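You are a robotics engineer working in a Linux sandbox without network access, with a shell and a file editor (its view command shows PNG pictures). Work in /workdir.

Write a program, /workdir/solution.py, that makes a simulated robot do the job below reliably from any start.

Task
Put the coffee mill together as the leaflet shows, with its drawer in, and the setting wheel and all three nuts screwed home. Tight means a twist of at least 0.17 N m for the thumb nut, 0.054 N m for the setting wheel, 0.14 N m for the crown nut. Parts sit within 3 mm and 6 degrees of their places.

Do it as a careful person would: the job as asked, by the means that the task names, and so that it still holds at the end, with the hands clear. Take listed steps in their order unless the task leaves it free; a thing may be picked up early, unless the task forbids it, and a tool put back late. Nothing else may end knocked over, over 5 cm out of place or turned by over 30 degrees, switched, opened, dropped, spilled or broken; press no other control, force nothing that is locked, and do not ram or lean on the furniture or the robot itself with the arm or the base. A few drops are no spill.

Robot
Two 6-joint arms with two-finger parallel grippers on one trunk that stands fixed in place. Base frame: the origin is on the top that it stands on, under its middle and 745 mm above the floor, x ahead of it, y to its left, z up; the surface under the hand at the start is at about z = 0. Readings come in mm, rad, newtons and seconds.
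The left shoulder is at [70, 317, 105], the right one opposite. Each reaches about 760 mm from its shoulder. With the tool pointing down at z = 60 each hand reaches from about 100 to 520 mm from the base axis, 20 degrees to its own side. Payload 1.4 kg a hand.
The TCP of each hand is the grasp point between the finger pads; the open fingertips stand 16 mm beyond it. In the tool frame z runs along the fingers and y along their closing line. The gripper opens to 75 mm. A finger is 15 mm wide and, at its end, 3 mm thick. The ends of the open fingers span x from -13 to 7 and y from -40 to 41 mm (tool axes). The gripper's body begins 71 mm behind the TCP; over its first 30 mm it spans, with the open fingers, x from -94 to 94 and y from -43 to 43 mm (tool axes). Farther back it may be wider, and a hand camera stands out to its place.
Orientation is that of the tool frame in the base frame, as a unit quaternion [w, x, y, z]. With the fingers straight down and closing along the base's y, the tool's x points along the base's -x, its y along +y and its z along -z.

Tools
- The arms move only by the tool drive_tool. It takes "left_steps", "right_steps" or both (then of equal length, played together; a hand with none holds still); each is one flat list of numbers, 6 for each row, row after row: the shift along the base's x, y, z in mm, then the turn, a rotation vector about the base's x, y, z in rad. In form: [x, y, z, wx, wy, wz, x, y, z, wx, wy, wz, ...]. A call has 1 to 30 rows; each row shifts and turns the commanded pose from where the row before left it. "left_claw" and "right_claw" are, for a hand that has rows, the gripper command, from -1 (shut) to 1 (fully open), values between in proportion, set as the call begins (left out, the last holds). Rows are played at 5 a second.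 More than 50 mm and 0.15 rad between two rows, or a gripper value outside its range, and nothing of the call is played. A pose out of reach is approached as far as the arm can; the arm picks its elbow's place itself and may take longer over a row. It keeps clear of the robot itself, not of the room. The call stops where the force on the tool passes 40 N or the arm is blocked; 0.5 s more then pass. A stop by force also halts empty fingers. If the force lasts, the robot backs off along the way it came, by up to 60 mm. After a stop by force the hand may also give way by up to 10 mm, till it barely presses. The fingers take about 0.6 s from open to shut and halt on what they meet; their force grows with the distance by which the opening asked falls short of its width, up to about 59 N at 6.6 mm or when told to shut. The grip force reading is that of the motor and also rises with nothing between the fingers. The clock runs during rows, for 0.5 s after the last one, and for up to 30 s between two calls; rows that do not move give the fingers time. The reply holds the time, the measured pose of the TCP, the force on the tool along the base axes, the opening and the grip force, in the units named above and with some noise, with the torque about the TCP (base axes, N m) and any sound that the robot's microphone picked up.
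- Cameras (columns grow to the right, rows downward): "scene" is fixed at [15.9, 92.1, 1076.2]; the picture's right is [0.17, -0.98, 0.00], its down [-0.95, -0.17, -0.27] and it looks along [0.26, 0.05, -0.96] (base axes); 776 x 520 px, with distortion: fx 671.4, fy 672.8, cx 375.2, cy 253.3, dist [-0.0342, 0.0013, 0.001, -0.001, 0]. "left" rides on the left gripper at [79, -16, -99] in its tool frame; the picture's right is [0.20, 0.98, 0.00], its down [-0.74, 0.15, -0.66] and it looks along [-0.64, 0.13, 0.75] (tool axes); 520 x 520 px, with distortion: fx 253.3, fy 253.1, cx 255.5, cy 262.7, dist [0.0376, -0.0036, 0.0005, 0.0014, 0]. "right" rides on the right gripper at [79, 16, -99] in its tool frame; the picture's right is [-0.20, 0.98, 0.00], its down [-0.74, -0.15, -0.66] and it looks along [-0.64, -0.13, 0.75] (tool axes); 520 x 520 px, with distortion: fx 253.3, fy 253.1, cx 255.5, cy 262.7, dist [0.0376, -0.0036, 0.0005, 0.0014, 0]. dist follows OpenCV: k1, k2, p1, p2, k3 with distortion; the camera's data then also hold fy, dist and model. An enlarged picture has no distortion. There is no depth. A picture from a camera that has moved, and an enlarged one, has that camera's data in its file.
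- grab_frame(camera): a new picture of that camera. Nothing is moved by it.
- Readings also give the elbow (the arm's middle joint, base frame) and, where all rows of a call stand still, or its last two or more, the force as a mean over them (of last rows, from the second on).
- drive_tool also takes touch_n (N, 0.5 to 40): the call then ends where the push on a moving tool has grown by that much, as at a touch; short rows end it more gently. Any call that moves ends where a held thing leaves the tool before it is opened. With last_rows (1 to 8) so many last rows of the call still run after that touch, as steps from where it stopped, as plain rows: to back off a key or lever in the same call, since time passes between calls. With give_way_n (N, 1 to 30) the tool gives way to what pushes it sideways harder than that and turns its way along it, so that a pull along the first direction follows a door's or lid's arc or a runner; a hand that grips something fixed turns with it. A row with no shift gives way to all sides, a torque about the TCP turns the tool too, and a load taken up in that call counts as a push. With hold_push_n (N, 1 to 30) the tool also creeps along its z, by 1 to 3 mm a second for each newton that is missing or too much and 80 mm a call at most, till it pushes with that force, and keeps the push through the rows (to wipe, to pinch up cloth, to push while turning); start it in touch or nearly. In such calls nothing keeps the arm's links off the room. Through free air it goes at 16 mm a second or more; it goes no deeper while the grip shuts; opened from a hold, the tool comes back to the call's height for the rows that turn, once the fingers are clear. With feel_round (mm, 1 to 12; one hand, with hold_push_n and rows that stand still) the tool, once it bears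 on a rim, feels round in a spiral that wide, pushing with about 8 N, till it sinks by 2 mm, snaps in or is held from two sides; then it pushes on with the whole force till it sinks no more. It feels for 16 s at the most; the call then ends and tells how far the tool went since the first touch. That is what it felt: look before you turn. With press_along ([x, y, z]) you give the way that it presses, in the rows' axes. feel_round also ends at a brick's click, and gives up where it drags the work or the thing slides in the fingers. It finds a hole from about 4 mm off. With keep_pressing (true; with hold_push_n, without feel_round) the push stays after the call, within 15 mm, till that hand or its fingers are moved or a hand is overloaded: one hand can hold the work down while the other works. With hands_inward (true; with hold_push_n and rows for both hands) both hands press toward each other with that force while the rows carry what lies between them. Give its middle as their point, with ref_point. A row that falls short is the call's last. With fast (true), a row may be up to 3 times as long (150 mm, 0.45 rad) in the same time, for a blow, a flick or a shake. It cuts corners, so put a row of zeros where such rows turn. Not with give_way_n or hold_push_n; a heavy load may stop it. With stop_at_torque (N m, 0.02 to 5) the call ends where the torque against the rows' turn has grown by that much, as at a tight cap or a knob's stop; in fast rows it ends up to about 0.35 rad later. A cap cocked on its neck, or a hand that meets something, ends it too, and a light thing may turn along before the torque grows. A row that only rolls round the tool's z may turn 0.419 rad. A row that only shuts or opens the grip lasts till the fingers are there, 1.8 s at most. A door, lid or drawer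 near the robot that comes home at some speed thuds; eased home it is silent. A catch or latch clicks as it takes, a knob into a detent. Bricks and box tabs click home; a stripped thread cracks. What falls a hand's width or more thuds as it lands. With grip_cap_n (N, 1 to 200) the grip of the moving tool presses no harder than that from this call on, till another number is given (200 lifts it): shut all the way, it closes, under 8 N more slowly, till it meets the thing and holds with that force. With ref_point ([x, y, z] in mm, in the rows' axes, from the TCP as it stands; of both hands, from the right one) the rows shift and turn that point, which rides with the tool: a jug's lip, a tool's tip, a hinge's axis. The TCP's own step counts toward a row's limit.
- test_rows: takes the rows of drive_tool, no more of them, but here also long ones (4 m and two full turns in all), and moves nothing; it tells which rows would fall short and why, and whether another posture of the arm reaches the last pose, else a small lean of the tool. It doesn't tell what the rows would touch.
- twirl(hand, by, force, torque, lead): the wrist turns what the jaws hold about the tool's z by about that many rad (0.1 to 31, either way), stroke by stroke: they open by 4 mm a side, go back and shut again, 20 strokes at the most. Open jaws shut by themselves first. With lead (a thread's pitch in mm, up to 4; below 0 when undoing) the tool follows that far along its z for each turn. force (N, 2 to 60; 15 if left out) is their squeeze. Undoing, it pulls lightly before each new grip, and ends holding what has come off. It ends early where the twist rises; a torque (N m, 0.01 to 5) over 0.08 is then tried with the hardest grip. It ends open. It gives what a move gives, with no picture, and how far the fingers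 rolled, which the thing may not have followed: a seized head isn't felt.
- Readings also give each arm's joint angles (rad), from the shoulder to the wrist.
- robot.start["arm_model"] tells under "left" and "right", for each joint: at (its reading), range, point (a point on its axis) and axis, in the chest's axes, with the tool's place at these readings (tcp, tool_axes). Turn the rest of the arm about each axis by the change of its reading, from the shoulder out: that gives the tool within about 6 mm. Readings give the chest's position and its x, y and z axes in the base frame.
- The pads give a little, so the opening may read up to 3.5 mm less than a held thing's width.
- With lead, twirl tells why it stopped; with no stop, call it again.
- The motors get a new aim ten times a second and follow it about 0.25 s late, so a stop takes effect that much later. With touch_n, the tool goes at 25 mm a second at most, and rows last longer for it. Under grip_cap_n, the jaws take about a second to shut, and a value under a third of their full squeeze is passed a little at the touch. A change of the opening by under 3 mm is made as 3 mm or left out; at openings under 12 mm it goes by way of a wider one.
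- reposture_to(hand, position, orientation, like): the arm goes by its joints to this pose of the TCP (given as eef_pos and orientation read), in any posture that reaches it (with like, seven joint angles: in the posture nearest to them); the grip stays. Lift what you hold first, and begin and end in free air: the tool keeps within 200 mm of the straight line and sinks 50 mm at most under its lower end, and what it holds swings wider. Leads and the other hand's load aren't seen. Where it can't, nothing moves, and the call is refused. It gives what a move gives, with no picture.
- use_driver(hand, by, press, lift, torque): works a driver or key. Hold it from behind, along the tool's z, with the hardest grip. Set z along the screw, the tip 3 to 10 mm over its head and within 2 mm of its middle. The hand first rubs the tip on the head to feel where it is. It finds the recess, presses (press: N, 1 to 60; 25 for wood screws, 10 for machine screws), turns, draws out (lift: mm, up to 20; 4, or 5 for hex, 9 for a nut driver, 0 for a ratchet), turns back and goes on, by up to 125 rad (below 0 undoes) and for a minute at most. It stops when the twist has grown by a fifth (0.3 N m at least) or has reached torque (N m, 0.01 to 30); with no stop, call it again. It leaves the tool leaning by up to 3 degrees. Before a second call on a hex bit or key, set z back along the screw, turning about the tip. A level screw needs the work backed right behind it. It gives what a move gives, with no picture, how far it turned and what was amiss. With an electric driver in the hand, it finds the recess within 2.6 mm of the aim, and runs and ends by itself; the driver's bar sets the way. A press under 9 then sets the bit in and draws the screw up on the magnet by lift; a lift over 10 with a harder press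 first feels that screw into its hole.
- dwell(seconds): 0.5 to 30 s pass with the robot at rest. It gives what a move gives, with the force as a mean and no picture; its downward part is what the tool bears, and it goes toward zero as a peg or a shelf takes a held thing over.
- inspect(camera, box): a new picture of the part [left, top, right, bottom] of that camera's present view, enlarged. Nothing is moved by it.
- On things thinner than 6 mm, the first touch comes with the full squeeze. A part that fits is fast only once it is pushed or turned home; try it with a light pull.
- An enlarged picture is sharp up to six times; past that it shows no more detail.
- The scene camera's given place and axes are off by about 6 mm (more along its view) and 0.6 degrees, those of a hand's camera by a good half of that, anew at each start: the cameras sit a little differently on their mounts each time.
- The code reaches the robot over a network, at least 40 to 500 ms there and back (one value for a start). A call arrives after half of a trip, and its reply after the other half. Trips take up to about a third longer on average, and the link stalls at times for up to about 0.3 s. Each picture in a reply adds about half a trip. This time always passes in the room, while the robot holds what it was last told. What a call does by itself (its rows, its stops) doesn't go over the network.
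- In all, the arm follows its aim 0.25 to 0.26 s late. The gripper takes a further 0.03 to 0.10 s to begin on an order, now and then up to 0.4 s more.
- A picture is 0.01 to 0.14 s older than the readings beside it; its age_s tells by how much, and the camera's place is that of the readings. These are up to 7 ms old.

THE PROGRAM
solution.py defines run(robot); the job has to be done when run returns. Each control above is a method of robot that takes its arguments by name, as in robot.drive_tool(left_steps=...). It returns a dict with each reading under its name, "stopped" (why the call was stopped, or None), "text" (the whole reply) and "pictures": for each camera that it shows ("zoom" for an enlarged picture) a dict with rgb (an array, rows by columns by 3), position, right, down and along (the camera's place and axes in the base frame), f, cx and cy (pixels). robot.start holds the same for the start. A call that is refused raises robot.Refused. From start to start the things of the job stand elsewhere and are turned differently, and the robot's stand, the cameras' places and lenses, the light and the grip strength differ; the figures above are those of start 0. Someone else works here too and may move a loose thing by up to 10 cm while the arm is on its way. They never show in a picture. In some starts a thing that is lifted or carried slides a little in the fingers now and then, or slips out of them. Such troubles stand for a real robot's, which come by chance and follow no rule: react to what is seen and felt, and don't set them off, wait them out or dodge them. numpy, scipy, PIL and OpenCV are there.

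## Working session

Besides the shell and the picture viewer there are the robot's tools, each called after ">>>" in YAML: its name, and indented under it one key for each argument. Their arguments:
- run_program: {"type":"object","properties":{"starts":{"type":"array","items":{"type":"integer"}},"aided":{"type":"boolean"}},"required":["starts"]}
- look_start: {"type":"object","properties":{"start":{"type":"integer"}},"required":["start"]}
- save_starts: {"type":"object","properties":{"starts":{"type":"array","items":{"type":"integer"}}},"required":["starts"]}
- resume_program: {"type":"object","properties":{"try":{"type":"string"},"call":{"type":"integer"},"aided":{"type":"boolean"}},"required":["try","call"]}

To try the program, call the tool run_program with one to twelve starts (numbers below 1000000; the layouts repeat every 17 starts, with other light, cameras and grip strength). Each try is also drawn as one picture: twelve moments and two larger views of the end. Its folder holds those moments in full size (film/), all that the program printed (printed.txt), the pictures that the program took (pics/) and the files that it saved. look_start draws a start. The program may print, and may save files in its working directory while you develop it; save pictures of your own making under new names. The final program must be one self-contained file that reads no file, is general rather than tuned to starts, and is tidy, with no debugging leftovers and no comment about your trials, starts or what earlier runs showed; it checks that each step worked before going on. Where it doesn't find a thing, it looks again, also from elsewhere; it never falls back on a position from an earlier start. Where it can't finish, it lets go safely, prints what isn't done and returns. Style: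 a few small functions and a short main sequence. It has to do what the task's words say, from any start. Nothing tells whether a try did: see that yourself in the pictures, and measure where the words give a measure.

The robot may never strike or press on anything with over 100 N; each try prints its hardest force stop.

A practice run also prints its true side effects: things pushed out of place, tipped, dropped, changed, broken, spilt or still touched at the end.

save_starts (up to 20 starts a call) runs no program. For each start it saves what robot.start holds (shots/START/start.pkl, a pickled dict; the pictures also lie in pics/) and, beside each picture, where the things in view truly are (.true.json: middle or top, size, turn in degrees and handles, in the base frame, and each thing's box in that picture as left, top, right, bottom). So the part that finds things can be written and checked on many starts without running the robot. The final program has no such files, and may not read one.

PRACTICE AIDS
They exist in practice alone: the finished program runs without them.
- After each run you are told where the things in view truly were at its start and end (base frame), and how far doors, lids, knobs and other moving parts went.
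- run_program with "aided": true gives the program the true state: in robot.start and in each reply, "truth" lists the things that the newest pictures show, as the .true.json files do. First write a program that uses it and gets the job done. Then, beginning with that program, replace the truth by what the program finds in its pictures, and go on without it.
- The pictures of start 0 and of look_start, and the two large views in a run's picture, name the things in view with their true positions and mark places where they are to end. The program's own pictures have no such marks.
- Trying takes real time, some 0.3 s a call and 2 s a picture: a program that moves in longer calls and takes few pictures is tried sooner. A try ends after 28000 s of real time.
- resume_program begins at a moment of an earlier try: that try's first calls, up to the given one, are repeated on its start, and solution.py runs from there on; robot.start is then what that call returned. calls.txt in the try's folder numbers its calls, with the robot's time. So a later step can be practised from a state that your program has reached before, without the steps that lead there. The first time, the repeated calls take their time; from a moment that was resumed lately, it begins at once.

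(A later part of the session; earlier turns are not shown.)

```bash
cd /workdir && cat src/a_geometry.py src/b_models.py src/c_vision.py
```

```text
"""Assembles the coffee mill in the order of its leaflet.

The arms' readings are a few degrees off, so everything is placed by sight: models of the parts are fitted to the
edges in the pictures, and the held part is steered until it lies over its place. Lengths are in mm.
"""
from collections import namedtuple
from contextlib import suppress

import cv2
import numpy as np
from scipy.linalg import block_diag
from scipy.spatial.transform import Rotation


# ---------------------------------------------------------------- poses

def turn(vector):
    """The pose that turns by a rotation vector (rad)."""
    pose = np.eye(4)
    pose[:3, :3] = cv2.Rodrigues(np.asarray(vector, float))[0]
    return pose


def at(x=0, y=0, z=0, yaw=0):
    """An upright pose; yaw in degrees."""
    pose = turn([0, 0, np.radians(yaw)])
    pose[:3, 3] = x, y, z
    return pose


def pitch(degrees):
    return turn([0, np.radians(degrees), 0])


def roll(degrees):
    return turn([np.radians(degrees), 0, 0])


def frame(axes, origin):
    pose = at(*origin)
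    pose[:3, :3] = Rotation.from_matrix(np.transpose(axes)).as_matrix()
    return pose


def pointing(x, y, z, heading=0, lean=0):
    """A tool pose with the fingers down, their tips leaning out along the heading."""
    return at(x, y, z, heading) @ pitch(180 - lean)


def inv(pose):
    return np.linalg.inv(pose)


def apply(pose, points):
    return np.asarray(points, float) @ pose[:3, :3].T + pose[:3, 3]


def nudge(pose, step):
    """Shifts a pose by step[:3] and turns it about its own origin by step[3:], both in the outer axes."""
    moved = turn(step[3:]) @ pose
    moved[:3, 3] = pose[:3, 3] + step[:3]
    return moved


def gap(start, end):
    """The step that nudges one pose onto another."""
    return np.r_[end[:3, 3] - start[:3, 3], Rotation.from_matrix(end[:3, :3] @ start[:3, :3].T).as_rotvec()]


def twist_at(axes, origin, point):
    """How a nudge along and about the axes at an origin shows as a nudge at another point."""
    return np.block([[axes, np.cross(axes.T, point - origin).T], [np.zeros((3, 3)), axes]])


def yaw_of(pose):
    return np.degrees(np.arctan2(pose[1, 0] - pose[0, 1], pose[0, 0] + pose[1, 1]))


def upright(pose):
    return at(*pose[:3, 3], yaw_of(pose))


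def heading_of(tool):
    return yaw_of(tool @ pitch(180))


def tilt_of(pose):
    return np.degrees(np.arccos(np.clip(pose[2, 2], -1, 1)))


def wrap(angle, period=360):
    return (angle + period / 2) % period - period / 2


def norm(vector):
    return np.linalg.norm(vector, axis=-1)


def unit(vector):
    return vector / norm(vector)[..., None]


# ---------------------------------------------------------------- meshes

class Mesh:
    """Quads and the edges between them; each edge is (vertex, vertex, quad, quad)."""

    def __init__(self, points, quads, edges):
        self.points, self.quads, self.edges = points, quads, edges
        corners = points[quads]
        normals = np.cross(corners[:, 2] - corners[:, 0], corners[:, 3] - corners[:, 1])
        self.normals = normals / (norm(normals)[:, None] + 1e-12)
        self.sharp = (self.normals[edges[:, 2]] * self.normals[edges[:, 3]]).sum(1) < 0.8

    def __add__(self, other):
        shift = [len(self.points)] * 2 + [len(self.quads)] * 2
        return Mesh(np.vstack([self.points, other.points]), np.vstack([self.quads, other.quads + shift[0]]),
                    np.vstack([self.edges, other.edges + shift]))

    def moved(self, pose):
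        return Mesh(apply(pose, self.points), self.quads, self.edges)


def loft(rings):
    """The skin over a sequence of counterclockwise rings of points."""
    rings = np.asarray(rings, float)
    index = np.arange(rings.shape[0] * rings.shape[1]).reshape(rings.shape[:2])
    after, before = np.roll(index, -1, 1), np.roll(index, 1, 1)
    quads = np.stack([index[:-1], after[:-1], after[1:], index[1:]], -1)
    around = np.stack([index[1:-1], after[1:-1], index[:-2], index[1:-1]], -1)
    along = np.stack([index[:-1], index[1:], before[:-1], index[:-1]], -1)
    return Mesh(rings.reshape(-1, 3), quads.reshape(-1, 4), np.vstack([around.reshape(-1, 4), along.reshape(-1, 4)]))


def lathe(*profile, x=0, y=0, sides=32):
    """A solid of revolution from (radius, z) pairs that run upward on its outside."""
    angle = np.arange(sides) * 2 * np.pi / sides
    return loft([np.c_[x + r * np.cos(angle), y + r * np.sin(angle), np.full(sides, z)] for r, z in profile])


def outline(x0, x1, y0, y1, z, corner):
    """A rectangle with rounded corners as a ring of points."""
    centres = [(x1 - corner, y1 - corner), (x0 + corner, y1 - corner), (x0 + corner, y0 + corner),
               (x1 - corner, y0 + corner)]
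    arc = np.radians([0, 22.5, 45, 67.5, 90] if corner else [45])
    return np.array([(x + corner * np.cos(a + k * np.pi / 2), y + corner * np.sin(a + k * np.pi / 2), z)
                     for k, (x, y) in enumerate(centres) for a in arc])


def solid(*rings):
    """A loft that is closed at both ends."""
    first, last = (np.zeros_like(ring, float) + np.mean(ring, 0) for ring in (rings[0], rings[-1]))
    return loft([first, *rings, last])


def block(x0, x1, y0, y1, z0, z1, corner=0, bevel=0):
    """A block with rounded upright edges and a bevel round its top."""
    rings = [outline(x0, x1, y0, y1, z, corner) for z in (z0, z1 - bevel)]
    if bevel:
        rings.append(outline(x0 + bevel, x1 - bevel, y0 + bevel, y1 - bevel, z1, corner))
    return solid(*rings)


def hole(radius, z, x=0, y=0, sides=24):
    """The mouth of a hole in an upward face."""
    return lathe((radius + 0.05, z + 0.02), (radius, z + 0.02), (radius, z), x=x, y=y, sides=sides)


# ---------------------------------------------------------------- the parts, each with its origin on its axis, at its foot

def tube(inner, outer, height, sides=32):
    return lathe((inner, 0), (outer, 0), (outer, height), (inner, height), (inner, 0), (outer, 0), sides=sides)


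def stud(x):
    return lathe((3, 61), (3, 62), (2.95, 136.5), (2, 137.5), (0, 137.5), x=x, sides=16)


MESHES = {
    "box": block(-72, 72, -85, 68, 0, 10, bevel=3) + block(-65.8, 65.8, -63.8, 63.8, 52, 62, 4)
    + block(-60.8, -41.5, -60, 60, 10, 52) + block(41.5, 60.8, -60, 60, 10, 52) + block(-41.5, 41.5, 50, 59, 10, 52)
    + hole(19, 62, sides=32) + stud(-50) + stud(50),
    "drawer": block(-45.8, 45.8, -5.3, 0, 0.6, 40.5) + block(-39.8, -36, 0, 97.7, 0, 34.1) + block(36, 39.8, 0, 97.7, 0, 34.1)
    + block(-37, 37, 97.2, 102.2, 0, 33.6) + block(-36, 36, 0, 97.2, 0, 3.3)
    + lathe((4, -1), (4, 0), (4, 6.5), (7.5, 7.5), (9, 16.5), (6, 20.2), (0, 20.2), sides=20).moved(
        at(0, -5.3, 21.2) @ roll(90)),
    "seat": block(-60.8, 60.8, -30.8, 30.8, 0, 5, 5.5) + lathe((30.5, 4), (30.5, 5), (30.5, 9), (28.3, 9), (26.3, 7), (26.3, 5), (0, 5))
    + hole(3.75, 5, -50) + hole(3.75, 5, 50) + hole(4.5, 5) + hole(4.5, 5, 0, -12.5) + hole(4.5, 5, 0, 12.5),
    "ring": lathe((16.5, 0), (26, 0), (26, 19), (25, 20), (20.5, 20), (16.5, 0), (26, 0)),
    "spindle": lathe((0, 0), (15.5, 0), (8, 18), (5, 18), (5, 56.2), (4.8, 57), (4.8, 71), (5, 71.3), (5, 73.6),
                     (4.7, 73.6), (4.7, 82.5), (3, 82.5), (3, 91.8), (2, 93), (0, 93), sides=24),
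    "hopper": lathe((26.6, 0), (30.2, 0), (30.2, 9), (41.5, 32), (38.2, 32), (26.6, 9), (21, 9), (21, 6), (26.6, 6),
                    (26.6, 0), (30.2, 0), sides=40),
    "pillar": tube(3.5, 7, 50.7, 24),
    "bridge": block(-60.8, 60.8, -9.8, 9.8, 0, 6, 4.4) + hole(3.7, 6, -50) + hole(3.7, 6, 50) + hole(5.6, 6),
    "nut": lathe((3.3, 0), (8, 0), (8, 3), (12.5, 3), (12.5, 12), (3.3, 12), (3.3, 0), (8, 0)),
    "washer": tube(5.5, 11, 4),
    "wheel": tube(5.4, 17, 10),
    "crank": block(-9.9, 9.9, -9.9, 9.9, 0, 8.8, 3.8) + block(9, 85, -5.5, 5.5, 0, 4.9) + block(-30, -9, -5.5, 5.5, 0, 4.9)
    + hole(5.6, 8.8, sides=4).moved(at(yaw=45)) + lathe((0, 0), (12, 0), (12, 11), (9, 14), (0, 14), x=-35.7)
    + lathe((7, 4), (7, 4.9), (12, 20), (12.1, 29.8), (7, 36), (0, 36), x=76.2, sides=24),
    "crown": lathe((0, 0), (7.5, 0), (7.5, 3), (11, 3), (11, 12), (9.3, 12), (8.5, 14), (6.8, 15.6), (4, 16.7), (0, 17)),
    "board": block(-120, 120, -135, 135, 0, 8, bevel=1.5),
}

# The things' colours, as View.tints gives them.
TINTS = {"box": (0.48, -0.31, 4), "drawer": (0.3, -0.43, 4.6), "seat": (-0.47, -0.27, 4.4), "ring": (0, -0.03, 4.3),
         "spindle": (0.03, 0, 4.6), "hopper": (1.1, -0.06, 4.25), "pillar": (0.27, -0.9, 4.25),
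         "bridge": (-0.47, -0.25, 4.35), "nut": (0.38, -0.98, 4.1), "washer": (0.03, 0, 5.4), "wheel": (0.1, -0.05, 3.75),
         "crank": (0.12, -0.1, 4.65), "crown": (0.05, -0.04, 4.65), "board": (0, -0.15, 4.5)}
# The turn after which a thing looks the same; round things are tried in steps of ROUND.
SYMMETRY, ROUND = {"box": 360, "drawer": 360, "crank": 360, "seat": 180, "bridge": 180, "board": 180}, 15
# The stretch of the table that the hands can search, along x and y.
TABLE = (110, 640), (-680, 720)

# Sections of a finger: z in the tool frame, its span along x, and its faces' distances from the opening.
FINGER = [(-55, -64.2, 9.3, 3.75, 23.2), (-40, -54.7, 9.2, 2.85, 17.3), (-22, -37.2, 9.1, 1.4, 9.75),
          (-8, -24.8, 8.2, 0.55, 5.55), (4, -13.7, 7.9, -0.1, 3.95), (14.5, -4.1, 7.3, -0.05, 2.05),
          (16, -2.4, 4.7, 0.45, 2.05)]
PALM = block(-90, 11, -60, 60, -78, -55) + lathe((0, -170), (30, -170), (30, -78), (0, -78), x=-44, sides=12)
TRUNK = lathe((0, 0), (50, 0), (50, 60), (30, 60), (30, 900), (0, 900), sides=12)


def fingers(opening):
    first, second = (solid(*[outline(back, front, *sorted(side * (opening / 2 + np.array(faces))), z, 0)
                             for z, back, front, *faces in FINGER]) for side in (1, -1))
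    return first + second


def hand_points(opening):
    """Points on the side of the hand that faces the work: its fingers, its body and its camera."""
    body = [(x, y, -71) for x in range(-94, 40, 22) for y in (-44, -22, 0, 22, 44)]
    camera = [(x, y, z) for x, z in ((55, -80), (75, -75), (95, -88), (110, -110)) for y in (-35, -12, 12, 35)]
    return np.vstack([fingers(opening).points, body, camera])


class Relief:
    """How high things stand on the table, each widened by a margin."""

    CELL, CELLS = 3, 640

    def __init__(self, meshes, margin):
        quads = np.vstack([mesh.points[mesh.quads] for mesh in meshes])
        heights = np.zeros((self.CELLS, self.CELLS), np.float32)
        for quad in quads[np.argsort(quads[..., 2].max(1))]:
            cv2.fillConvexPoly(heights, self.cells(quad), quad[:, 2].max())
        size = 2 * round(margin / self.CELL) + 1
        self.heights = cv2.dilate(heights, cv2.getStructuringElement(cv2.MORPH_ELLIPSE, (size, size)))

    def cells(self, points):
        return np.clip(np.rint(points[:, :2] / self.CELL + self.CELLS / 2), 0, self.CELLS - 1).astype(np.int32)

    def under(self, points):
        return self.heights[tuple(self.cells(points).T[::-1])]

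    def depth(self, points):
        """How deep the deepest of the points lies in the things."""
        return (self.under(points) - points[:, 2]).max()


# ---------------------------------------------------------------- fitting models to pictures

class View:
    """An undistorted picture, with the pose of its camera."""

    def __init__(self, picture, pose):
        self.rgb, self.pose = picture["rgb"], pose
        self.f, self.centre = picture["f"], np.array([picture["cx"], picture["cy"]])
        self.size = np.array(self.rgb.shape[1::-1])
        self.smooth = cv2.GaussianBlur(np.log(self.rgb.astype(np.float32) + 30), (0, 0), 0.9)
        self.maps = {}

    def pixels(self, points):
        local = apply(inv(self.pose), points)
        return self.f * local[..., :2] / np.maximum(local[..., 2:], 1e-3) + self.centre

    def holds(self, pixels, margin=3):
        return ((pixels > margin) & (pixels < self.size - 1 - margin)).all(-1)

    def on_plane(self, pixels, z):
        rays = np.insert((pixels - self.centre) / self.f, 2, 1, axis=-1) @ self.pose[:3, :3].T
        return self.pose[:3, 3] + rays * (z - self.pose[2, 3]) / rays[..., 2:]

    def hidden(self, points, meshes):
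        """Which of the points lie behind a face of the meshes."""
        eye = self.pose[:3, 3]
        rays = (points - eye) * (1 - 0.7 / norm(points - eye))[:, None]
        hidden = np.zeros(len(points), bool)
        pixels = self.pixels(points)
        for mesh in meshes:
            corners = self.pixels(mesh.points)
            near = np.flatnonzero(~hidden & (pixels >= corners.min(0)).all(1) & (pixels <= corners.max(0)).all(1))
            if not len(near):
                continue
            depth = ((mesh.points[mesh.quads[:, 0]] - eye) * mesh.normals).sum(1)
            quads = mesh.points[mesh.quads[depth < 0]] - eye
            sides = np.cross(quads, np.roll(quads, -1, 1))
            behind = rays[near] @ mesh.normals[depth < 0].T < depth[depth < 0]
            for k in range(4):
                behind &= rays[near] @ sides[:, k].T <= 1e-6
            hidden[near] = behind.any(1)
        return hidden

    def contour(self, mesh, others=(), spacing=5):
        """Points along the visible edges of a mesh, and the edges' directions."""
        eye = self.pose[:3, 3]
        front = ((mesh.points[mesh.quads[:, 0]] - eye) * mesh.normals).sum(1) < 0
        left, right = front[mesh.edges[:, 2]], front[mesh.edges[:, 3]]
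        edges = mesh.edges[(left != right) | (mesh.sharp & left)]
        start, run = mesh.points[edges[:, 0]], mesh.points[edges[:, 1]] - mesh.points[edges[:, 0]]
        middle = start + run / 2 - eye
        lengths = self.f * norm(np.cross(run, middle)) / norm(middle) ** 2 / spacing
        ends = np.cumsum(lengths)
        marks = np.arange(0.5, min(ends[-1], 9000))
        edge = np.searchsorted(ends, marks)
        points = start[edge] + run[edge] * (1 - (ends[edge] - marks) / lengths[edge])[:, None]
        keep = self.holds(self.pixels(points))
        keep[keep] = ~self.hidden(points[keep], [mesh, *others])
        return points[keep], (run[edge] / norm(run[edge])[:, None])[keep]

    def normals(self, points, directions):
        along = self.pixels(points + 0.05 * directions) - self.pixels(points)
        return along[..., ::-1] * [-1, 1] / (norm(along)[..., None] + 1e-12)

    def edges_across(self, pixels, normals, reach):
        """Offsets and strengths (0 to 1) of the clearest edges along each normal."""
        steps = np.arange(-reach - 2, reach + 3)
        lines = pixels[:, None] + steps[:, None] * normals[:, None]
        profile = sum(cv2.remap(self.smooth, (lines + side * normals[:, None, ::-1] * [1, -1]).astype(np.float32),
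                                None, cv2.INTER_LINEAR, borderMode=cv2.BORDER_REPLICATE) for side in (-2, 0, 2)) / 3
        slope = norm(profile[:, 2:] - profile[:, :-2])
        before, here, after = slope[:, :-2], slope[:, 1:-1], slope[:, 2:]
        offsets = steps[2:-2] + 0.5 * (after - before) / np.maximum(2 * here - before - after, 1e-6)
        peaks = np.where((here >= before) & (here > after), here, 0)
        best = np.argsort(-peaks, 1)[:, :4]
        peaks = np.take_along_axis(peaks, best, 1)
        strength = peaks ** 2 / (peaks ** 2 + 0.06 ** 2) * np.sqrt(peaks / (peaks[:, :1] + 1e-9))
        return np.clip(np.take_along_axis(offsets, best, 1), -reach - 1, reach + 1), strength

    def edge_maps(self, blur):
        """For eight directions, how near each pixel is to an edge of that direction, less what clutter would give."""
        if blur not in self.maps:
            image = cv2.GaussianBlur(self.smooth, (0, 0), 0.8)
            dx, dy = (cv2.Sobel(image, cv2.CV_32F, *order) for order in ((1, 0), (0, 1)))
            channel = np.argmax(dx * dx + dy * dy, 2)[..., None]
            dx, dy = (np.take_along_axis(d, channel, 2)[..., 0] for d in (dx, dy))
            edges = cv2.Canny((dx * 1000).astype(np.int16), (dy * 1000).astype(np.int16), 70, 150, L2gradient=True) > 0
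            angle = np.degrees(np.arctan2(dy, dx))
            maps = []
            for k in range(8):
                off = ~(edges & (abs(wrap(angle - 22.5 * k, 180)) < 22))
                near = np.exp(-0.5 * (np.minimum(cv2.distanceTransform(off.astype(np.uint8), cv2.DIST_L2, 3), 99)
                                      / blur) ** 2)
                maps.append(near - 0.7 * cv2.blur(near, (int(10 * blur), int(10 * blur))))
            self.maps[blur] = np.array(maps)
        return self.maps[blur]

    def match(self, points, directions, shifts, blur, mask=None):
        """How well a contour lies on the picture's edges when shifted by each of the shifts, or rows of shifts."""
        normals = self.normals(points, directions)
        bins = np.round(np.degrees(np.arctan2(normals[:, 1], normals[:, 0])) / 22.5).astype(int) % 8
        to_local = self.pose[:3, :3].astype(np.float32)
        local = np.float32((points - self.pose[:3, 3]) @ to_local) + np.float32(shifts @ to_local).reshape(len(shifts), -1, 3)
        pixels = np.rint(self.f * local[..., :2] / np.maximum(local[..., 2:], 1) + self.centre).astype(int)
        u, v = np.moveaxis(np.clip(pixels, 0, self.size - 1), -1, 0)
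        return (self.edge_maps(blur)[bins, v, u] * self.holds(pixels) * (1 if mask is None else mask[v, u])).sum(1)

    def score(self, mesh, others=()):
        """How well a mesh's contour lies on the picture's edges."""
        points, directions = self.contour(mesh, others, 9)
        return self.match(points, directions, np.zeros((1, 3)), 3)[0] / np.sqrt(len(points) + 1)

    def covered(self, *meshes):
        """Which pixels the meshes cover."""
        mask = np.zeros(self.rgb.shape[:2], np.uint8)
        for mesh in meshes:
            ahead = (apply(inv(self.pose), mesh.points)[mesh.quads, 2] > 5).all(1)
            for quad in np.int32(self.pixels(mesh.points)[mesh.quads[ahead]]):
                cv2.fillConvexPoly(mask, quad, 1)
        return mask > 0

    def tints(self):
        """For each pixel, the logarithms of red over green, of blue over green and of the brightness."""
        mixes = np.float32([[1, 0, 1 / 3], [-1, -1, 1 / 3], [0, 1, 1 / 3]])
        return np.log(cv2.blur(self.rgb, (3, 3)) + np.float32(8)) @ mixes

    def tint_of(self, mesh, others):
        tints = self.tints()[self.covered(mesh) & ~self.covered(*others)]
        return np.median(tints, 0) if len(tints) else np.zeros(3)


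def likeness(tints, tint):
    return np.exp(-0.5 * norm((tints - tint) / [0.2, 0.25, 0.55]) ** 2)


def edge_terms(view, mesh, others, reach):
    """Contour points, how their pixel offsets depend on their shifts, and the edges near them."""
    points, directions = view.contour(mesh, others)
    if not len(points):
        return points, points, np.zeros((0, 4)), np.zeros((0, 4))
    pixels, normals = view.pixels(points), view.normals(points, directions)
    depth = apply(inv(view.pose), points)[:, 2:]
    pull = np.c_[normals * view.f, -(normals * (pixels - view.centre)).sum(1)] / depth @ view.pose[:3, :3].T
    return points, pull, *view.edges_across(pixels, normals, reach)


def settle_edges(slopes, offsets, strengths, stiffness, rest, widths):
    """The step that brings the contour points onto edges, held by a spring toward the step `rest`."""
    step = np.zeros(slopes.shape[1])
    for width in widths:
        misses = offsets - (slopes @ step)[:, None]
        weights = strengths * np.exp(-0.5 * (misses / width) ** 2)
        weights /= (weights.sum(1, keepdims=True) + 0.15) * 8 * width ** 2
        firmness = slopes.T @ (slopes * weights.sum(1)[:, None]) + stiffness
        step = np.linalg.solve(firmness, slopes.T @ (weights * offsets).sum(1) + stiffness @ rest)
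    support = (strengths * (abs(offsets - (slopes @ step)[:, None]) < 1.6)).max(1)
    return step, support, firmness


class Guess:
    """A mesh at a pose that may be off by `slack` along and about the axes (mm, degrees).

    A fit refines the pose and sets `support`, the share of the visible contour that lies on edges, `seen`, the number
    of contour points, and `firmness`, the inverse of the pose's covariance.
    """

    def __init__(self, mesh, pose, slack, axes=np.eye(3)):
        self.mesh, self.pose, self.first = mesh, pose, pose
        turned = np.kron(np.eye(2), axes)
        self.stiffness = turned @ np.diag(1 / np.r_[slack[:3], np.radians(slack[3:])] ** 2) @ turned.T
        self.support, self.seen, self.firmness = 0.0, 0, self.stiffness


def fit(views, guesses, others=(), reaches=(12, 5, 3)):
    """Fits meshes to the edges in pictures, and returns the first. Further views move a little to agree with the first."""
    eyes = [Guess(None, view.pose, [1e-3] * 6 if view is views[0] else [2, 2, 2, 0.3, 0.3, 0.3]) for view in views]
    unknowns = guesses + eyes
    for reach in reaches:
        placed, terms = [guess.mesh.moved(guess.pose) for guess in guesses], []
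        for eye, view in enumerate(views, len(guesses)):
            for index, mesh in enumerate(placed):
                points, pull, *edges = edge_terms(view, mesh, [*others, *placed[:index], *placed[index + 1:]], reach)
                slopes = np.zeros((len(points), len(unknowns), 6))
                for column, sign in ((index, 1), (eye, -1)):
                    slopes[:, column] = sign * np.c_[pull, np.cross(points - unknowns[column].pose[:3, 3], pull)]
                terms.append((np.full(len(points), index), slopes.reshape(len(points), 6 * len(unknowns)), *edges))
        owners, *terms = map(np.concatenate, zip(*terms))
        step, support, firmness = settle_edges(
            *terms, block_diag(*[guess.stiffness for guess in unknowns]),
            np.concatenate([gap(guess.pose, guess.first) for guess in unknowns]),
            np.geomspace(reach / 2, max(reach / 6, 0.8), 8))
        for index, guess in enumerate(unknowns):
            own = slice(6 * index, 6 * index + 6)
            guess.pose, guess.firmness, guess.seen = nudge(guess.pose, step[own]), firmness[own, own], sum(owners == index)
            guess.support = support[owners == index].sum() / max(guess.seen, 15)
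        for view, eye in zip(views, eyes):
            view.pose = eye.pose
    return guesses[0]


def best_of(guesses):
    return max(guesses, key=lambda guess: guess.support)


def slide(view, mesh, pose, reach, others=(), axes=None, yaws=(0,)):
    """Shifts a mesh by up to `reach`, across the view or along two axes, and turns it, to where its contour fits best."""
    pixel = norm(pose[:3, 3] - view.pose[:3, 3]) / view.f
    stride = max(2, reach / pixel / 40)
    steps = np.arange(-reach, reach, stride * pixel)
    shifts = np.stack(np.meshgrid(steps, steps), -1).reshape(-1, 2) @ (view.pose if axes is None else axes)[:3, :2].T
    best = (0, pose)
    for yaw in yaws:
        points, directions = view.contour(mesh.moved(pose @ at(yaw=yaw)), others, spacing=9)
        if len(points) >= 8:
            scores = view.match(points, directions, shifts, 3 if stride < 4 else 5) / np.sqrt(len(points))
            best = max(best, (scores.max(), at(*shifts[scores.argmax()]) @ pose @ at(yaw=yaw)), key=lambda pair: pair[0])
    return best[1]


def search(view, mesh, tint, rest, symmetry, others):
    """Where on the table a mesh may be, as (score, pose); rest is how it lies there, but for its place and turn."""
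    eye, side = view.pose[:3, 3], view.pose[2, 3] / 4
    coloured = cv2.dilate(likeness(view.tints(), tint) * ~view.covered(*others), np.ones((9, 9)))
    cells = np.mgrid[slice(*TABLE[0], side), slice(*TABLE[1], side), 0:1].reshape(3, -1).T
    found = []
    for cell in cells[view.holds(view.pixels(cells), -20) & (norm(cells - eye) < 2.2 * eye[2])]:
        pixel = norm(cell - eye) / view.f
        size = norm(np.ptp(mesh.points, axis=0)) / pixel
        blur = int(np.clip(size / 30, 2, 5))
        steps = np.arange(-side / 2, side / 2 + blur * pixel, blur * pixel)
        shifts = np.stack(np.meshgrid(steps, steps, [0]), -1).reshape(-1, 3)
        best = (0, None)
        for yaw in np.arange(0, symmetry, np.clip(280 * blur / size, 4, 15)):
            pose = at(*cell, yaw) @ rest
            points, directions = view.contour(mesh.moved(pose), spacing=np.clip(size / 12, 3, 12))
            if len(points) > 15:
                scores = view.match(points, directions, shifts, blur, coloured) / (len(points) + 15)
                best = max(best, (scores.max(), at(*shifts[scores.argmax()]) @ pose), key=lambda pair: pair[0])
        if best[0] > 0.1:
            found.append(best)
    return found


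def swivel(view, mesh, pose, others=()):
    """Turns a mesh about the camera, by up to 9 degrees about each of its axes, to where its contour fits best."""
    eye, best = view.pose[:3, 3], (0, np.zeros(3))
    points, directions = view.contour(mesh.moved(pose), others, spacing=9)
    for twist in np.arange(-9, 9.1, 1.5):
        turns = np.radians(np.insert(np.mgrid[-9:9.1:0.5, -9:9.1:0.5].reshape(2, -1).T, 2, twist, 1)) @ view.pose[:3, :3].T
        scores = view.match(points, directions, np.cross(turns[:, None], points - eye), 5) * (1 - 5 * norm(turns) ** 2)
        best = max(best, (scores.max(), turns[scores.argmax()]), key=lambda pair: pair[0])
    return at(*eye) @ turn(best[1]) @ at(*-eye) @ pose
```

```bash
cd /workdir && cat src/d_arm.py src/e_calibration.py src/f_parts.py
```

```text
# ---------------------------------------------------------------- the robot

JOINTS = [0, 1, 3, 4, 5, 6]
DOWN = (0, 0, -1)
FULL_OPENING = 75
# A joint rests short of its aim by its friction. Backing each joint off by this much and coming back always leaves
# it short on the same side, so that small corrections are followed.
BACK_OFF = np.radians([1.0, 1.5, 1.5, 1.6, 1.5, 1.5])


class Trouble(Exception):
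    """A step didn't work."""


class Link:
    """The robot with its latest readings."""

    def __init__(self, robot):
        self.robot, self.readings = robot, robot.start

    def drive(self, **arguments):
        try:
            self.readings = self.robot.drive_tool(**arguments)
        except self.robot.Refused as refusal:
            raise Trouble(f"a move was refused ({refusal})") from None
        return self.readings["stopped"]


class Arm:
    """An arm's kinematics and moves. Poses and joints are the true ones, as far as `offsets` and `base` tell."""

    def __init__(self, link, side):
        self.link, self.side = link, side
        model, chest = link.readings["arm_model"][side], np.array(link.readings["chest position"])
        self.rest, self.limits, points, axes = (np.array(model[key])[JOINTS] for key in ("at", "range", "point", "axis"))
        self.foot = points[0, :2] + chest[:2]
        lift = chest - [*self.foot, 0]
        self.points, self.axes = points + lift, axes / norm(axes)[:, None]
        self.tool = frame(model["tool_axes"], model["tcp"] + lift)
        self.offsets, self.base = np.zeros(6), at(*self.foot)
        self.aimed = self.joints()

    def reading(self, name):
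        return np.array(self.link.readings[f"{self.side}_{name}"])

    def chain(self, joints, base=None):
        """The tool's pose, the joints' axes and a point on each."""
        pose, axes, points = self.base if base is None else base, [], []
        for axis, point, angle in zip(self.axes, self.points, joints - self.rest):
            axes.append(pose[:3, :3] @ axis)
            points.append(apply(pose, point))
            step = turn(axis * angle)
            step[:3, 3] = point - step[:3, :3] @ point
            pose = pose @ step
        return pose @ self.tool, np.array(axes), np.array(points)

    def forward(self, joints, base=None):
        """The tool's pose and how it moves with each joint."""
        pose, axes, points = self.chain(joints, base)
        return pose, np.vstack([np.cross(axes, pose[:3, 3] - points).T, axes.T])

    def skeleton(self, joints):
        """The centres of balls, about 55 mm in radius, that hold the arm and its hand."""
        pose, _, points = self.chain(joints)
        hand = [(-5, 0, -20), (-44, 0, -80), (-44, 0, -150), (20, 0, -90), (75, 0, -105)]
        return np.vstack([*np.linspace(points[1:3], points[2:4], 5), points[4], apply(pose, hand)])

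    def solve(self, pose, joints=None, margin=0.03):
        """The joints that give a pose and keep a margin from their limits, or None."""
        if joints is None:
            bearing = self.bearing(pose)
            swing, spin = self.axes[0, 2] * np.radians([bearing, wrap(bearing - heading_of(pose))])
            joints = np.array([swing, 0.3, 1.5, 1.2, 1.57, spin])
        weights = np.array([1, 1, 1, 200, 200, 200])
        for _ in range(30):
            reached, slopes = self.forward(joints)
            miss, slopes = gap(reached, pose) * weights, slopes * weights[:, None]
            if abs(miss).max() < 0.02:
                room = np.minimum(joints - self.offsets - self.limits[:, 0], self.limits[:, 1] - joints + self.offsets)
                return joints if room.min() > margin and joints[2] > 0.25 else None
            step = np.linalg.solve(slopes.T @ slopes + 20 * np.eye(6), slopes.T @ miss)
            joints = joints + step * min(1, 0.5 / abs(step).max())
        return None

    def bearing(self, pose):
        return np.degrees(np.arctan2(*(pose[:2, 3] - self.foot)[::-1]))

    def distance(self, pose):
        return norm(pose[:2, 3] - self.foot)

    def spin(self, pose):
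        return abs(wrap(heading_of(pose) - self.bearing(pose)))

    def reaches(self, *poses):
        """Whether the arm can take the poses with its camera clear of its foot."""
        cameras = [pose @ at(100, 0, -95) for pose in poses]
        return (all(self.distance(camera) > 85 or camera[2, 3] > 190 for camera in cameras)
                and all(self.spin(pose) < 95 and 140 < self.distance(pose) < 620 for pose in poses)
                and all(self.solve(pose, margin=0.06) is not None for pose in poses))

    def joints(self):
        pose = at(*self.reading("eef_pos"))
        pose[:3, :3] = Rotation.from_quat(np.roll(self.reading("orientation"), -1)).as_matrix()
        rough = self.reading("joint angles")[JOINTS]
        reached, slopes = self.forward(rough, at(*self.foot))
        slopes, miss = np.vstack([slopes[:3] / 0.1, np.eye(6) / 0.001]), np.r_[gap(reached, pose)[:3] / 0.1, np.zeros(6)]
        return rough + np.linalg.lstsq(slopes, miss, rcond=None)[0] + self.offsets

    def pose(self):
        return self.forward(self.joints())[0]

    def as_read(self, joints):
        return self.forward(joints - self.offsets, at(*self.foot))[0]

    def opening(self):
        return float(self.reading("grip_width"))

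    def follow(self, waypoints, stride=45, fast=False, opening=None, onward=False, **options):
        """Goes through joint waypoints, from where it is or onward from its last aim. Returns why it was stopped, or None."""
        joints = self.aimed if onward else self.joints()
        poses, most = [self.as_read(joints)], 0.42 if fast else 0.14
        for waypoint in waypoints:
            for count in range(1, 200):
                leg = [self.as_read(between) for between in np.linspace(joints, waypoint, count + 1)]
                rows = np.array([gap(*pair) for pair in zip(leg, leg[1:])])
                if norm(rows[:, :3]).max() <= stride and norm(rows[:, 3:]).max() <= most:
                    break
            poses, joints = poses + leg[1:], waypoint
        rows = np.array([gap(*pair) for pair in zip(poses, poses[1:])])
        if opening is not None:
            options[f"{self.side}_claw"] = float(np.clip(2 * opening / FULL_OPENING - 1, -1, 1))
        if fast:
            options["fast"] = True
        for first in range(0, len(rows), 30):
            if stopped := self.link.drive(**{f"{self.side}_steps": rows[first:first + 30].ravel().tolist()}, **options):
                self.aimed = self.joints()
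                return stopped
        self.aimed = joints
        return None

    def path(self, *poses):
        """The joint waypoints of poses that follow on one another."""
        waypoints = [self.joints()]
        for pose in poses:
            waypoints.append(self.solve(pose, waypoints[-1], margin=-0.02))
            if waypoints[-1] is None:
                raise Trouble(f"the {self.side} hand doesn't reach")
        return waypoints[1:]

    def backed_off(self, joints, way=DOWN):
        """Waypoints that come onto the joints as they would when the tool goes a way."""
        rates = np.linalg.solve(self.forward(joints)[1], np.r_[way, 0, 0, 0])
        back = np.clip(joints + np.where(rates > 3e-4, -1, 1) * BACK_OFF, *(self.limits.T + self.offsets))
        return [back, back, joints]

    def aim(self, pose, way=DOWN, tolerance=1.0, tip=np.eye(4)):
        """Comes onto a pose, again and again, till a tip in the tool's frame is right to a tolerance across a way."""
        for gain in (1, 0.7, 0.5, 0.4, 0.4, 0.4, 0.4, 0.4):
            start = self.pose()
            self.follow(self.backed_off(self.path(nudge(start, gain * gap(start, pose)))[0], way))
            miss = gap(pose @ tip, self.pose() @ tip)[:3]
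            if norm(np.cross(miss, way)) < tolerance and abs(miss @ way) < 3:
                break

    def glide(self, pose, **options):
        """Goes straight to a pose."""
        start = self.pose()
        step = gap(start, pose)
        count = int(max(norm(step[:3]) / 20, norm(step[3:]) / 0.14)) + 1
        return self.follow(self.path(*[nudge(start, step * (k + 1) / count) for k in range(count)]), **options)

    def land(self, pose):
        """Comes down onto a pose, with more pushes where the joints stick short of it."""
        for _ in range(4):
            miss = gap(pose, self.pose())
            if miss[2] > 0.7 or norm(miss[:2]) > 2:
                self.glide(pose)

    def shift(self, x=0, y=0, z=0, **options):
        return self.glide(at(x, y, z) @ self.pose(), **options)

    def raised(self, joints, lift):
        """The joints for the tool lifted by so much; it leans and draws in where it has to."""
        pose = self.forward(joints)[0]
        outward = at(yaw=self.bearing(pose))[:3, :3]
        for lean in range(0, 45, 3):
            inward = min(lean / 30, 1) * (np.clip(self.distance(pose), 150, 440) - self.distance(pose))
            lifted = nudge(pose, np.r_[outward @ [inward, 0, lift], outward @ [0, np.radians(-lean), 0]])
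            if (found := self.solve(lifted, joints, margin=0.05)) is not None:
                return found
        return joints

    def over(self, pose, lift):
        """A pose lifted by so much, as the arm can."""
        joints = self.solve(pose, margin=-0.2)
        if joints is None:
            raise Trouble(f"the {self.side} hand doesn't reach")
        return self.forward(self.raised(joints, lift))[0]

    def rise(self, lift):
        self.follow([self.raised(self.joints(), height) for height in np.linspace(0, lift, int(lift / 25) + 2)[1:]])

    def route(self, pose, relief, load=np.zeros((0, 3)), way=DOWN):
        """The waypoints to a pose, as low as the things in the way allow; load holds the points of a held part."""
        start, end = self.joints(), self.solve(pose, margin=0.0)
        if end is None:
            raise Trouble(f"the {self.side} hand doesn't reach")
        steps = np.linspace(start, end, int(abs((end - start) * [14, 10, 10, 6, 6, 5]).max()) + 2)
        outline, poses = np.vstack([hand_points(self.opening()), load]), [self.forward(joints)[0] for joints in steps]
        heights = np.array([pose[2, 3] + max(relief.depth(apply(pose, outline)) + 25, 0) for pose in poses])
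        for order in (heights, heights[::-1]):
            order[1:] = np.maximum(order[1:], order[:-1])
        waypoints = [self.raised(joints, height - pose[2, 3]) for joints, pose, height in zip(steps, poses, heights)]
        return waypoints + self.backed_off(end, way)

    def travel(self, waypoints, **options):
        stopped = self.follow(waypoints, **options)
        if stopped or norm(gap(self.pose(), self.forward(self.aimed)[0])[:3]) > 35:
            raise Trouble(f"the {self.side} hand was stopped: {stopped or 'it fell short'}")

    def grip(self, opening, **options):
        self.follow([self.joints()], opening=opening, **options)
        return self.opening()

    def meshes(self):
        pose = self.pose()
        return [fingers(self.opening()).moved(pose), PALM.moved(pose)]


class Camera:
    """A camera on an arm, or a fixed one. `mount` corrects its given pose."""

    def __init__(self, link, name, arm=None):
        self.link, self.name, self.arm = link, name, arm
        self.picture = link.readings["pictures"][name]
        self.given = inv(self.carrier()) @ self.pose_of(self.picture)
        self.mount = np.eye(4)

    @staticmethod
    def pose_of(picture):
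        return frame([picture[axis] for axis in ("right", "down", "along")], picture["position"])

    def carrier(self):
        return self.arm.pose() if self.arm else np.eye(4)

    def pose(self):
        return self.carrier() @ self.given @ self.mount

    def look(self, points=None, margin=10, least=0):
        """An enlarged picture of the points and so many mm round them, or of the whole view."""
        size = np.array(self.picture["rgb"].shape[1::-1])
        middle, half = size / 2, size / 2
        if points is not None:
            local = apply(inv(self.pose()), points)
            local[:, 2] = np.maximum(local[:, 2], 20)
            pixels = self.picture["f"] * local[:, :2] / local[:, 2:] + [self.picture["cx"], self.picture["cy"]]
            low, high = np.clip([pixels.min(0), pixels.max(0)], 0, size)
            scale = self.picture["f"] / local[:, 2].mean()
            needed = np.maximum((high - low) / 2 + margin * scale, least / 2 * scale)
            half = half * np.clip((needed / half).max(), 1 / 6, 1)
            middle = np.clip((low + high) / 2, half, size - half)
        return self.enlarge(middle, half)

    def enlarge(self, middle, half):
        picture = self.link.robot.inspect(camera=self.name, box=[*map(float, middle - half), *map(float, middle + half)])
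        return View(picture["pictures"]["zoom"], self.pose())


# ---------------------------------------------------------------- calibration

# How far off the given figures may be: an arm's joints, its base and its camera; a landmark.
ARM_DOUBT = [0.03, 0.02, 0.02, 0.04, 0.04, 0.05] + [8, 8, 5, 0.015, 0.02, 1e-4] + [3, 3, 5, 0.006, 0.006, 0.006]
LANDMARK_DOUBT = [30, 30, 0.2]


class Calibration:
    """Finds the errors of the arms and their cameras from sightings of things that stand on the table."""

    def __init__(self, cameras, landmarks):
        self.cameras, self.landmarks = cameras, landmarks
        self.doubt = np.array(ARM_DOUBT * len(cameras) + LANDMARK_DOUBT * len(landmarks))
        self.sightings = []

    def add(self, camera, view, landmark, found):
        """Takes in a fit; without a landmark it is one of the camera's own fingers."""
        joints = camera.arm.joints() - camera.arm.offsets
        self.sightings.append((camera, joints, inv(view.pose) @ found.pose, landmark, found.firmness))
        for _ in range(3):
            self.improve()

    def terms(self, camera, joints, relative, landmark, firmness):
        """A sighting's miss and how it depends on the unknowns, both weighted."""
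        carrier, swing = camera.arm.forward(joints + camera.arm.offsets)
        eye = carrier @ camera.given @ camera.mount
        seen = eye @ relative
        point, first = seen[:3, 3], 18 * self.cameras.index(camera)
        slopes = np.zeros((6, len(self.doubt)))
        slopes[:, first + 12:first + 18] = twist_at(eye[:3, :3], eye[:3, 3], point)
        spread = np.linalg.inv(firmness) + np.diag(np.repeat([0.15, 0.001], 3) ** 2)
        if landmark:
            slopes[[0, 1, 5], 18 * len(self.cameras) + 3 * self.landmarks.index(landmark) + np.arange(3)] = -1
            swing = twist_at(np.eye(3), carrier[:3, 3], point) @ swing
            slopes[:, first:first + 12] = np.c_[swing, twist_at(np.eye(3), camera.arm.base[:3, 3], point)]
            spread += swing @ swing.T * np.radians(0.1) ** 2
        weights = np.linalg.inv(np.linalg.cholesky(spread))
        return weights @ gap(seen, landmark.pose if landmark else carrier), weights @ slopes

    def improve(self):
        misses, slopes = map(np.array, zip(*(self.terms(*sighting) for sighting in self.sightings)))
        state = np.zeros(len(self.doubt))
        for row, camera in zip(state[:18 * len(self.cameras)].reshape(-1, 18), self.cameras):
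            row[:] = np.r_[camera.arm.offsets, gap(at(*camera.arm.foot), camera.arm.base), gap(np.eye(4), camera.mount)]
        trust = np.ones(len(misses))
        for _ in range(6):
            trusted = (slopes * trust[:, None, None]).reshape(-1, len(state))
            step = np.linalg.solve(trusted.T @ slopes.reshape(-1, len(state)) + np.diag(self.doubt ** -2),
                                   trusted.T @ misses.ravel() - state / self.doubt ** 2)
            self.misses = norm(misses - slopes @ step)
            trust = 1 / (1 + (self.misses / 4) ** 2)
        for row, camera in zip(step[:18 * len(self.cameras)].reshape(-1, 18), self.cameras):
            camera.mount = camera.mount @ nudge(np.eye(4), row[12:])
            camera.arm.offsets, camera.arm.base = camera.arm.offsets + row[:6], nudge(camera.arm.base, row[6:12])
        for (x, y, yaw), landmark in zip(step[18 * len(self.cameras):].reshape(-1, 3), self.landmarks):
            if landmark.pose is not None:
                landmark.pose = nudge(landmark.pose, np.array([x, y, 0, 0, 0, yaw]))


# ---------------------------------------------------------------- the job

class Grip:
    """How a kind of part is taken.

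    point: where the fingertips take it; width: their opening there, below 0 where they are spread inside it;
    headings: those the tool may have in the part's frame; leans: those of the tool, the best first;
    drop: how far over its place it is let go.
    """

    def __init__(self, point, width, headings=range(0, 360, ROUND), leans=(15, 20, 25), drop=1.0):
        self.point, self.width, self.headings, self.leans, self.drop = point, width, headings, leans, drop
        self.open, self.shut = (min(width + 16, FULL_OPENING), 0) if width > 0 else (12, 8 - width)

    def fits(self, opening):
        """Whether the fingers' opening tells that they hold the part."""
        return abs(opening - abs(self.width) + 1.5) < min(abs(self.width) / 2, 3.5)

    def hold(self, heading, lean):
        """The tool's pose in the frame of the part."""
        x, y, z = self.point
        return pointing(x, y, z + 0.06 * lean, heading, lean) @ at(-1.5, 0, -10.7)


GRIPS = {"box": Grip((0, 0, 57), -30, (90, 270), (0, 10, 20)),
         "drawer": Grip((0, -22, 19), 18, (90,), (25, 15)),
         "seat": Grip((0, 0, 4.5), 62, (0, 180), (10, 20), 6),
         "ring": Grip((0, 0, 14), 52, leans=(12, 18), drop=0.3),
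         "spindle": Grip((0, 0, 46), 10),
         "hopper": Grip((0, 0, 8.5), -36, drop=3),
         "pillar": Grip((0, 0, 40), 14, drop=12),
         "bridge": Grip((0, 0, 3), 20, (0, 180)),
         "nut": Grip((0, 0, 6), 25, leans=(20, 25), drop=5.5),
         "washer": Grip((0, 0, 3.5), 22, drop=6),
         "wheel": Grip((0, 0, 5.5), 34, leans=(20, 25), drop=5),
         "crank": Grip((0, 0, 5), 20, (0, 180), (20, 25, 30)),
         "crown": Grip((0, 0, 6.5), 21, leans=(20, 25), drop=6)}
SQUARE = Grip((0, 0, 149.5), 7, (0, 90, 180, 270))
DRAWER_WALL = Grip((37.9, 50, 20), 4, (90, 270), (10, 20))
DRAWER_PUSH = Grip((0, -31, 19), 0, leans=(15, 25, 5))

# lead: mm a turn. push: how far (mm) the hand leans on the part as it runs down, which keeps the spindle from turning
# along; press: the same in newtons for tightening. It is tight when it resists with a twist (N m) over some steps
# (degrees); the spindle or the box then slips.
Thread = namedtuple("Thread", "lead push press twist steps step")


class Part:
    """A thing on the table, at `pose`, or on the mill, at `place` in the box's frame.

    home: where it belongs there; entries: the heights at which it may catch on its way; mate: what it is centred on;
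    origin: where it was taken from.
    """

    def __init__(self, name, kind, home=None, entries=(), mate=None, thread=None):
        self.name, self.kind, self.mesh, self.grip = name, kind, MESHES[kind], GRIPS.get(kind)
        self.symmetry = SYMMETRY.get(kind, ROUND)
        self.home, self.entries, self.mate, self.thread = home, entries, mate, thread
        self.pose = self.place = self.origin = None

    def levels(self):
        """The heights at which it can rest: on the table, on a board or on its props."""
        return [0] if self.home is None else [0, 8, 22 if self.kind == "spindle" else 16]

    def is_home(self, place):
        return norm(gap(self.home, place)[:3]) < 2.5 and tilt_of(place) < 5

    def settle(self, seen):
        """Takes note of where the part sits on the mill; what its seat fixes is known better than it is seen."""
        if not self.thread and not self.is_home(seen):
            self.place = seen
            return
        off = gap(self.home, seen @ at(z=70 * (self.kind == "spindle")))[:2]
        play = 1.5 if self.mate or self.kind == "drawer" else 0.7 if self.kind == "seat" else 0.3
        x, y = self.home[:2, 3] + off * min(1, play / (norm(off) + 1e-9))
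        self.place = at(x, y, (seen if self.thread else self.home)[2, 3], yaw_of(seen))

    def over(self, place):
        """Where the part is lined up before it goes to a place."""
        return at(0, -112, 3) @ place if self.kind == "drawer" else at(z=self.entries[0] + 5 - place[2, 3]) @ place


def parts_in_order():
    seat = Part("burr seat", "seat", at(z=62), [137.5, 122, 70])
    ring = Part("burr ring", "ring", at(z=67), [71, 69], seat)
    spindle = Part("spindle", "spindle", at(z=69), [77], seat)
    wheel = Part("setting wheel", "wheel", at(z=127.7), [162, 151.5, 142.4], spindle, Thread(1.5, 10, 24, 0.11, 3, 12))
    crank = Part("crank", "crank", at(z=142.4), [162, 151.5], wheel)
    return [Part("drawer", "drawer", at(0, -60, 10)), seat, ring, spindle,
            Part("hopper", "hopper", at(z=81), [87], ring),
            Part("first pillar", "pillar", at(-50, 0, 67), [137.5, 122]),
            Part("second pillar", "pillar", at(50, 0, 67), [137.5, 122]),
            Part("bridge", "bridge", at(z=117.7), [162, 151.5, 142.4, 137.5, 122], spindle),
            Part("first thumb nut", "nut", at(-50, 0, 123.7), [137.5], thread=Thread(1, 0, 0, 0.3, 2, 3)),
            Part("second thumb nut", "nut", at(50, 0, 123.7), [137.5], thread=Thread(1, 0, 0, 0.3, 2, 3)),
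            Part("thrust washer", "washer", at(z=123.7), [162, 151.5, 142.4], spindle),
            wheel, crank,
            Part("crown nut", "crown", at(z=151.4), [162], crank, Thread(1, 10, 32, 0.19, 4, 10))]
```

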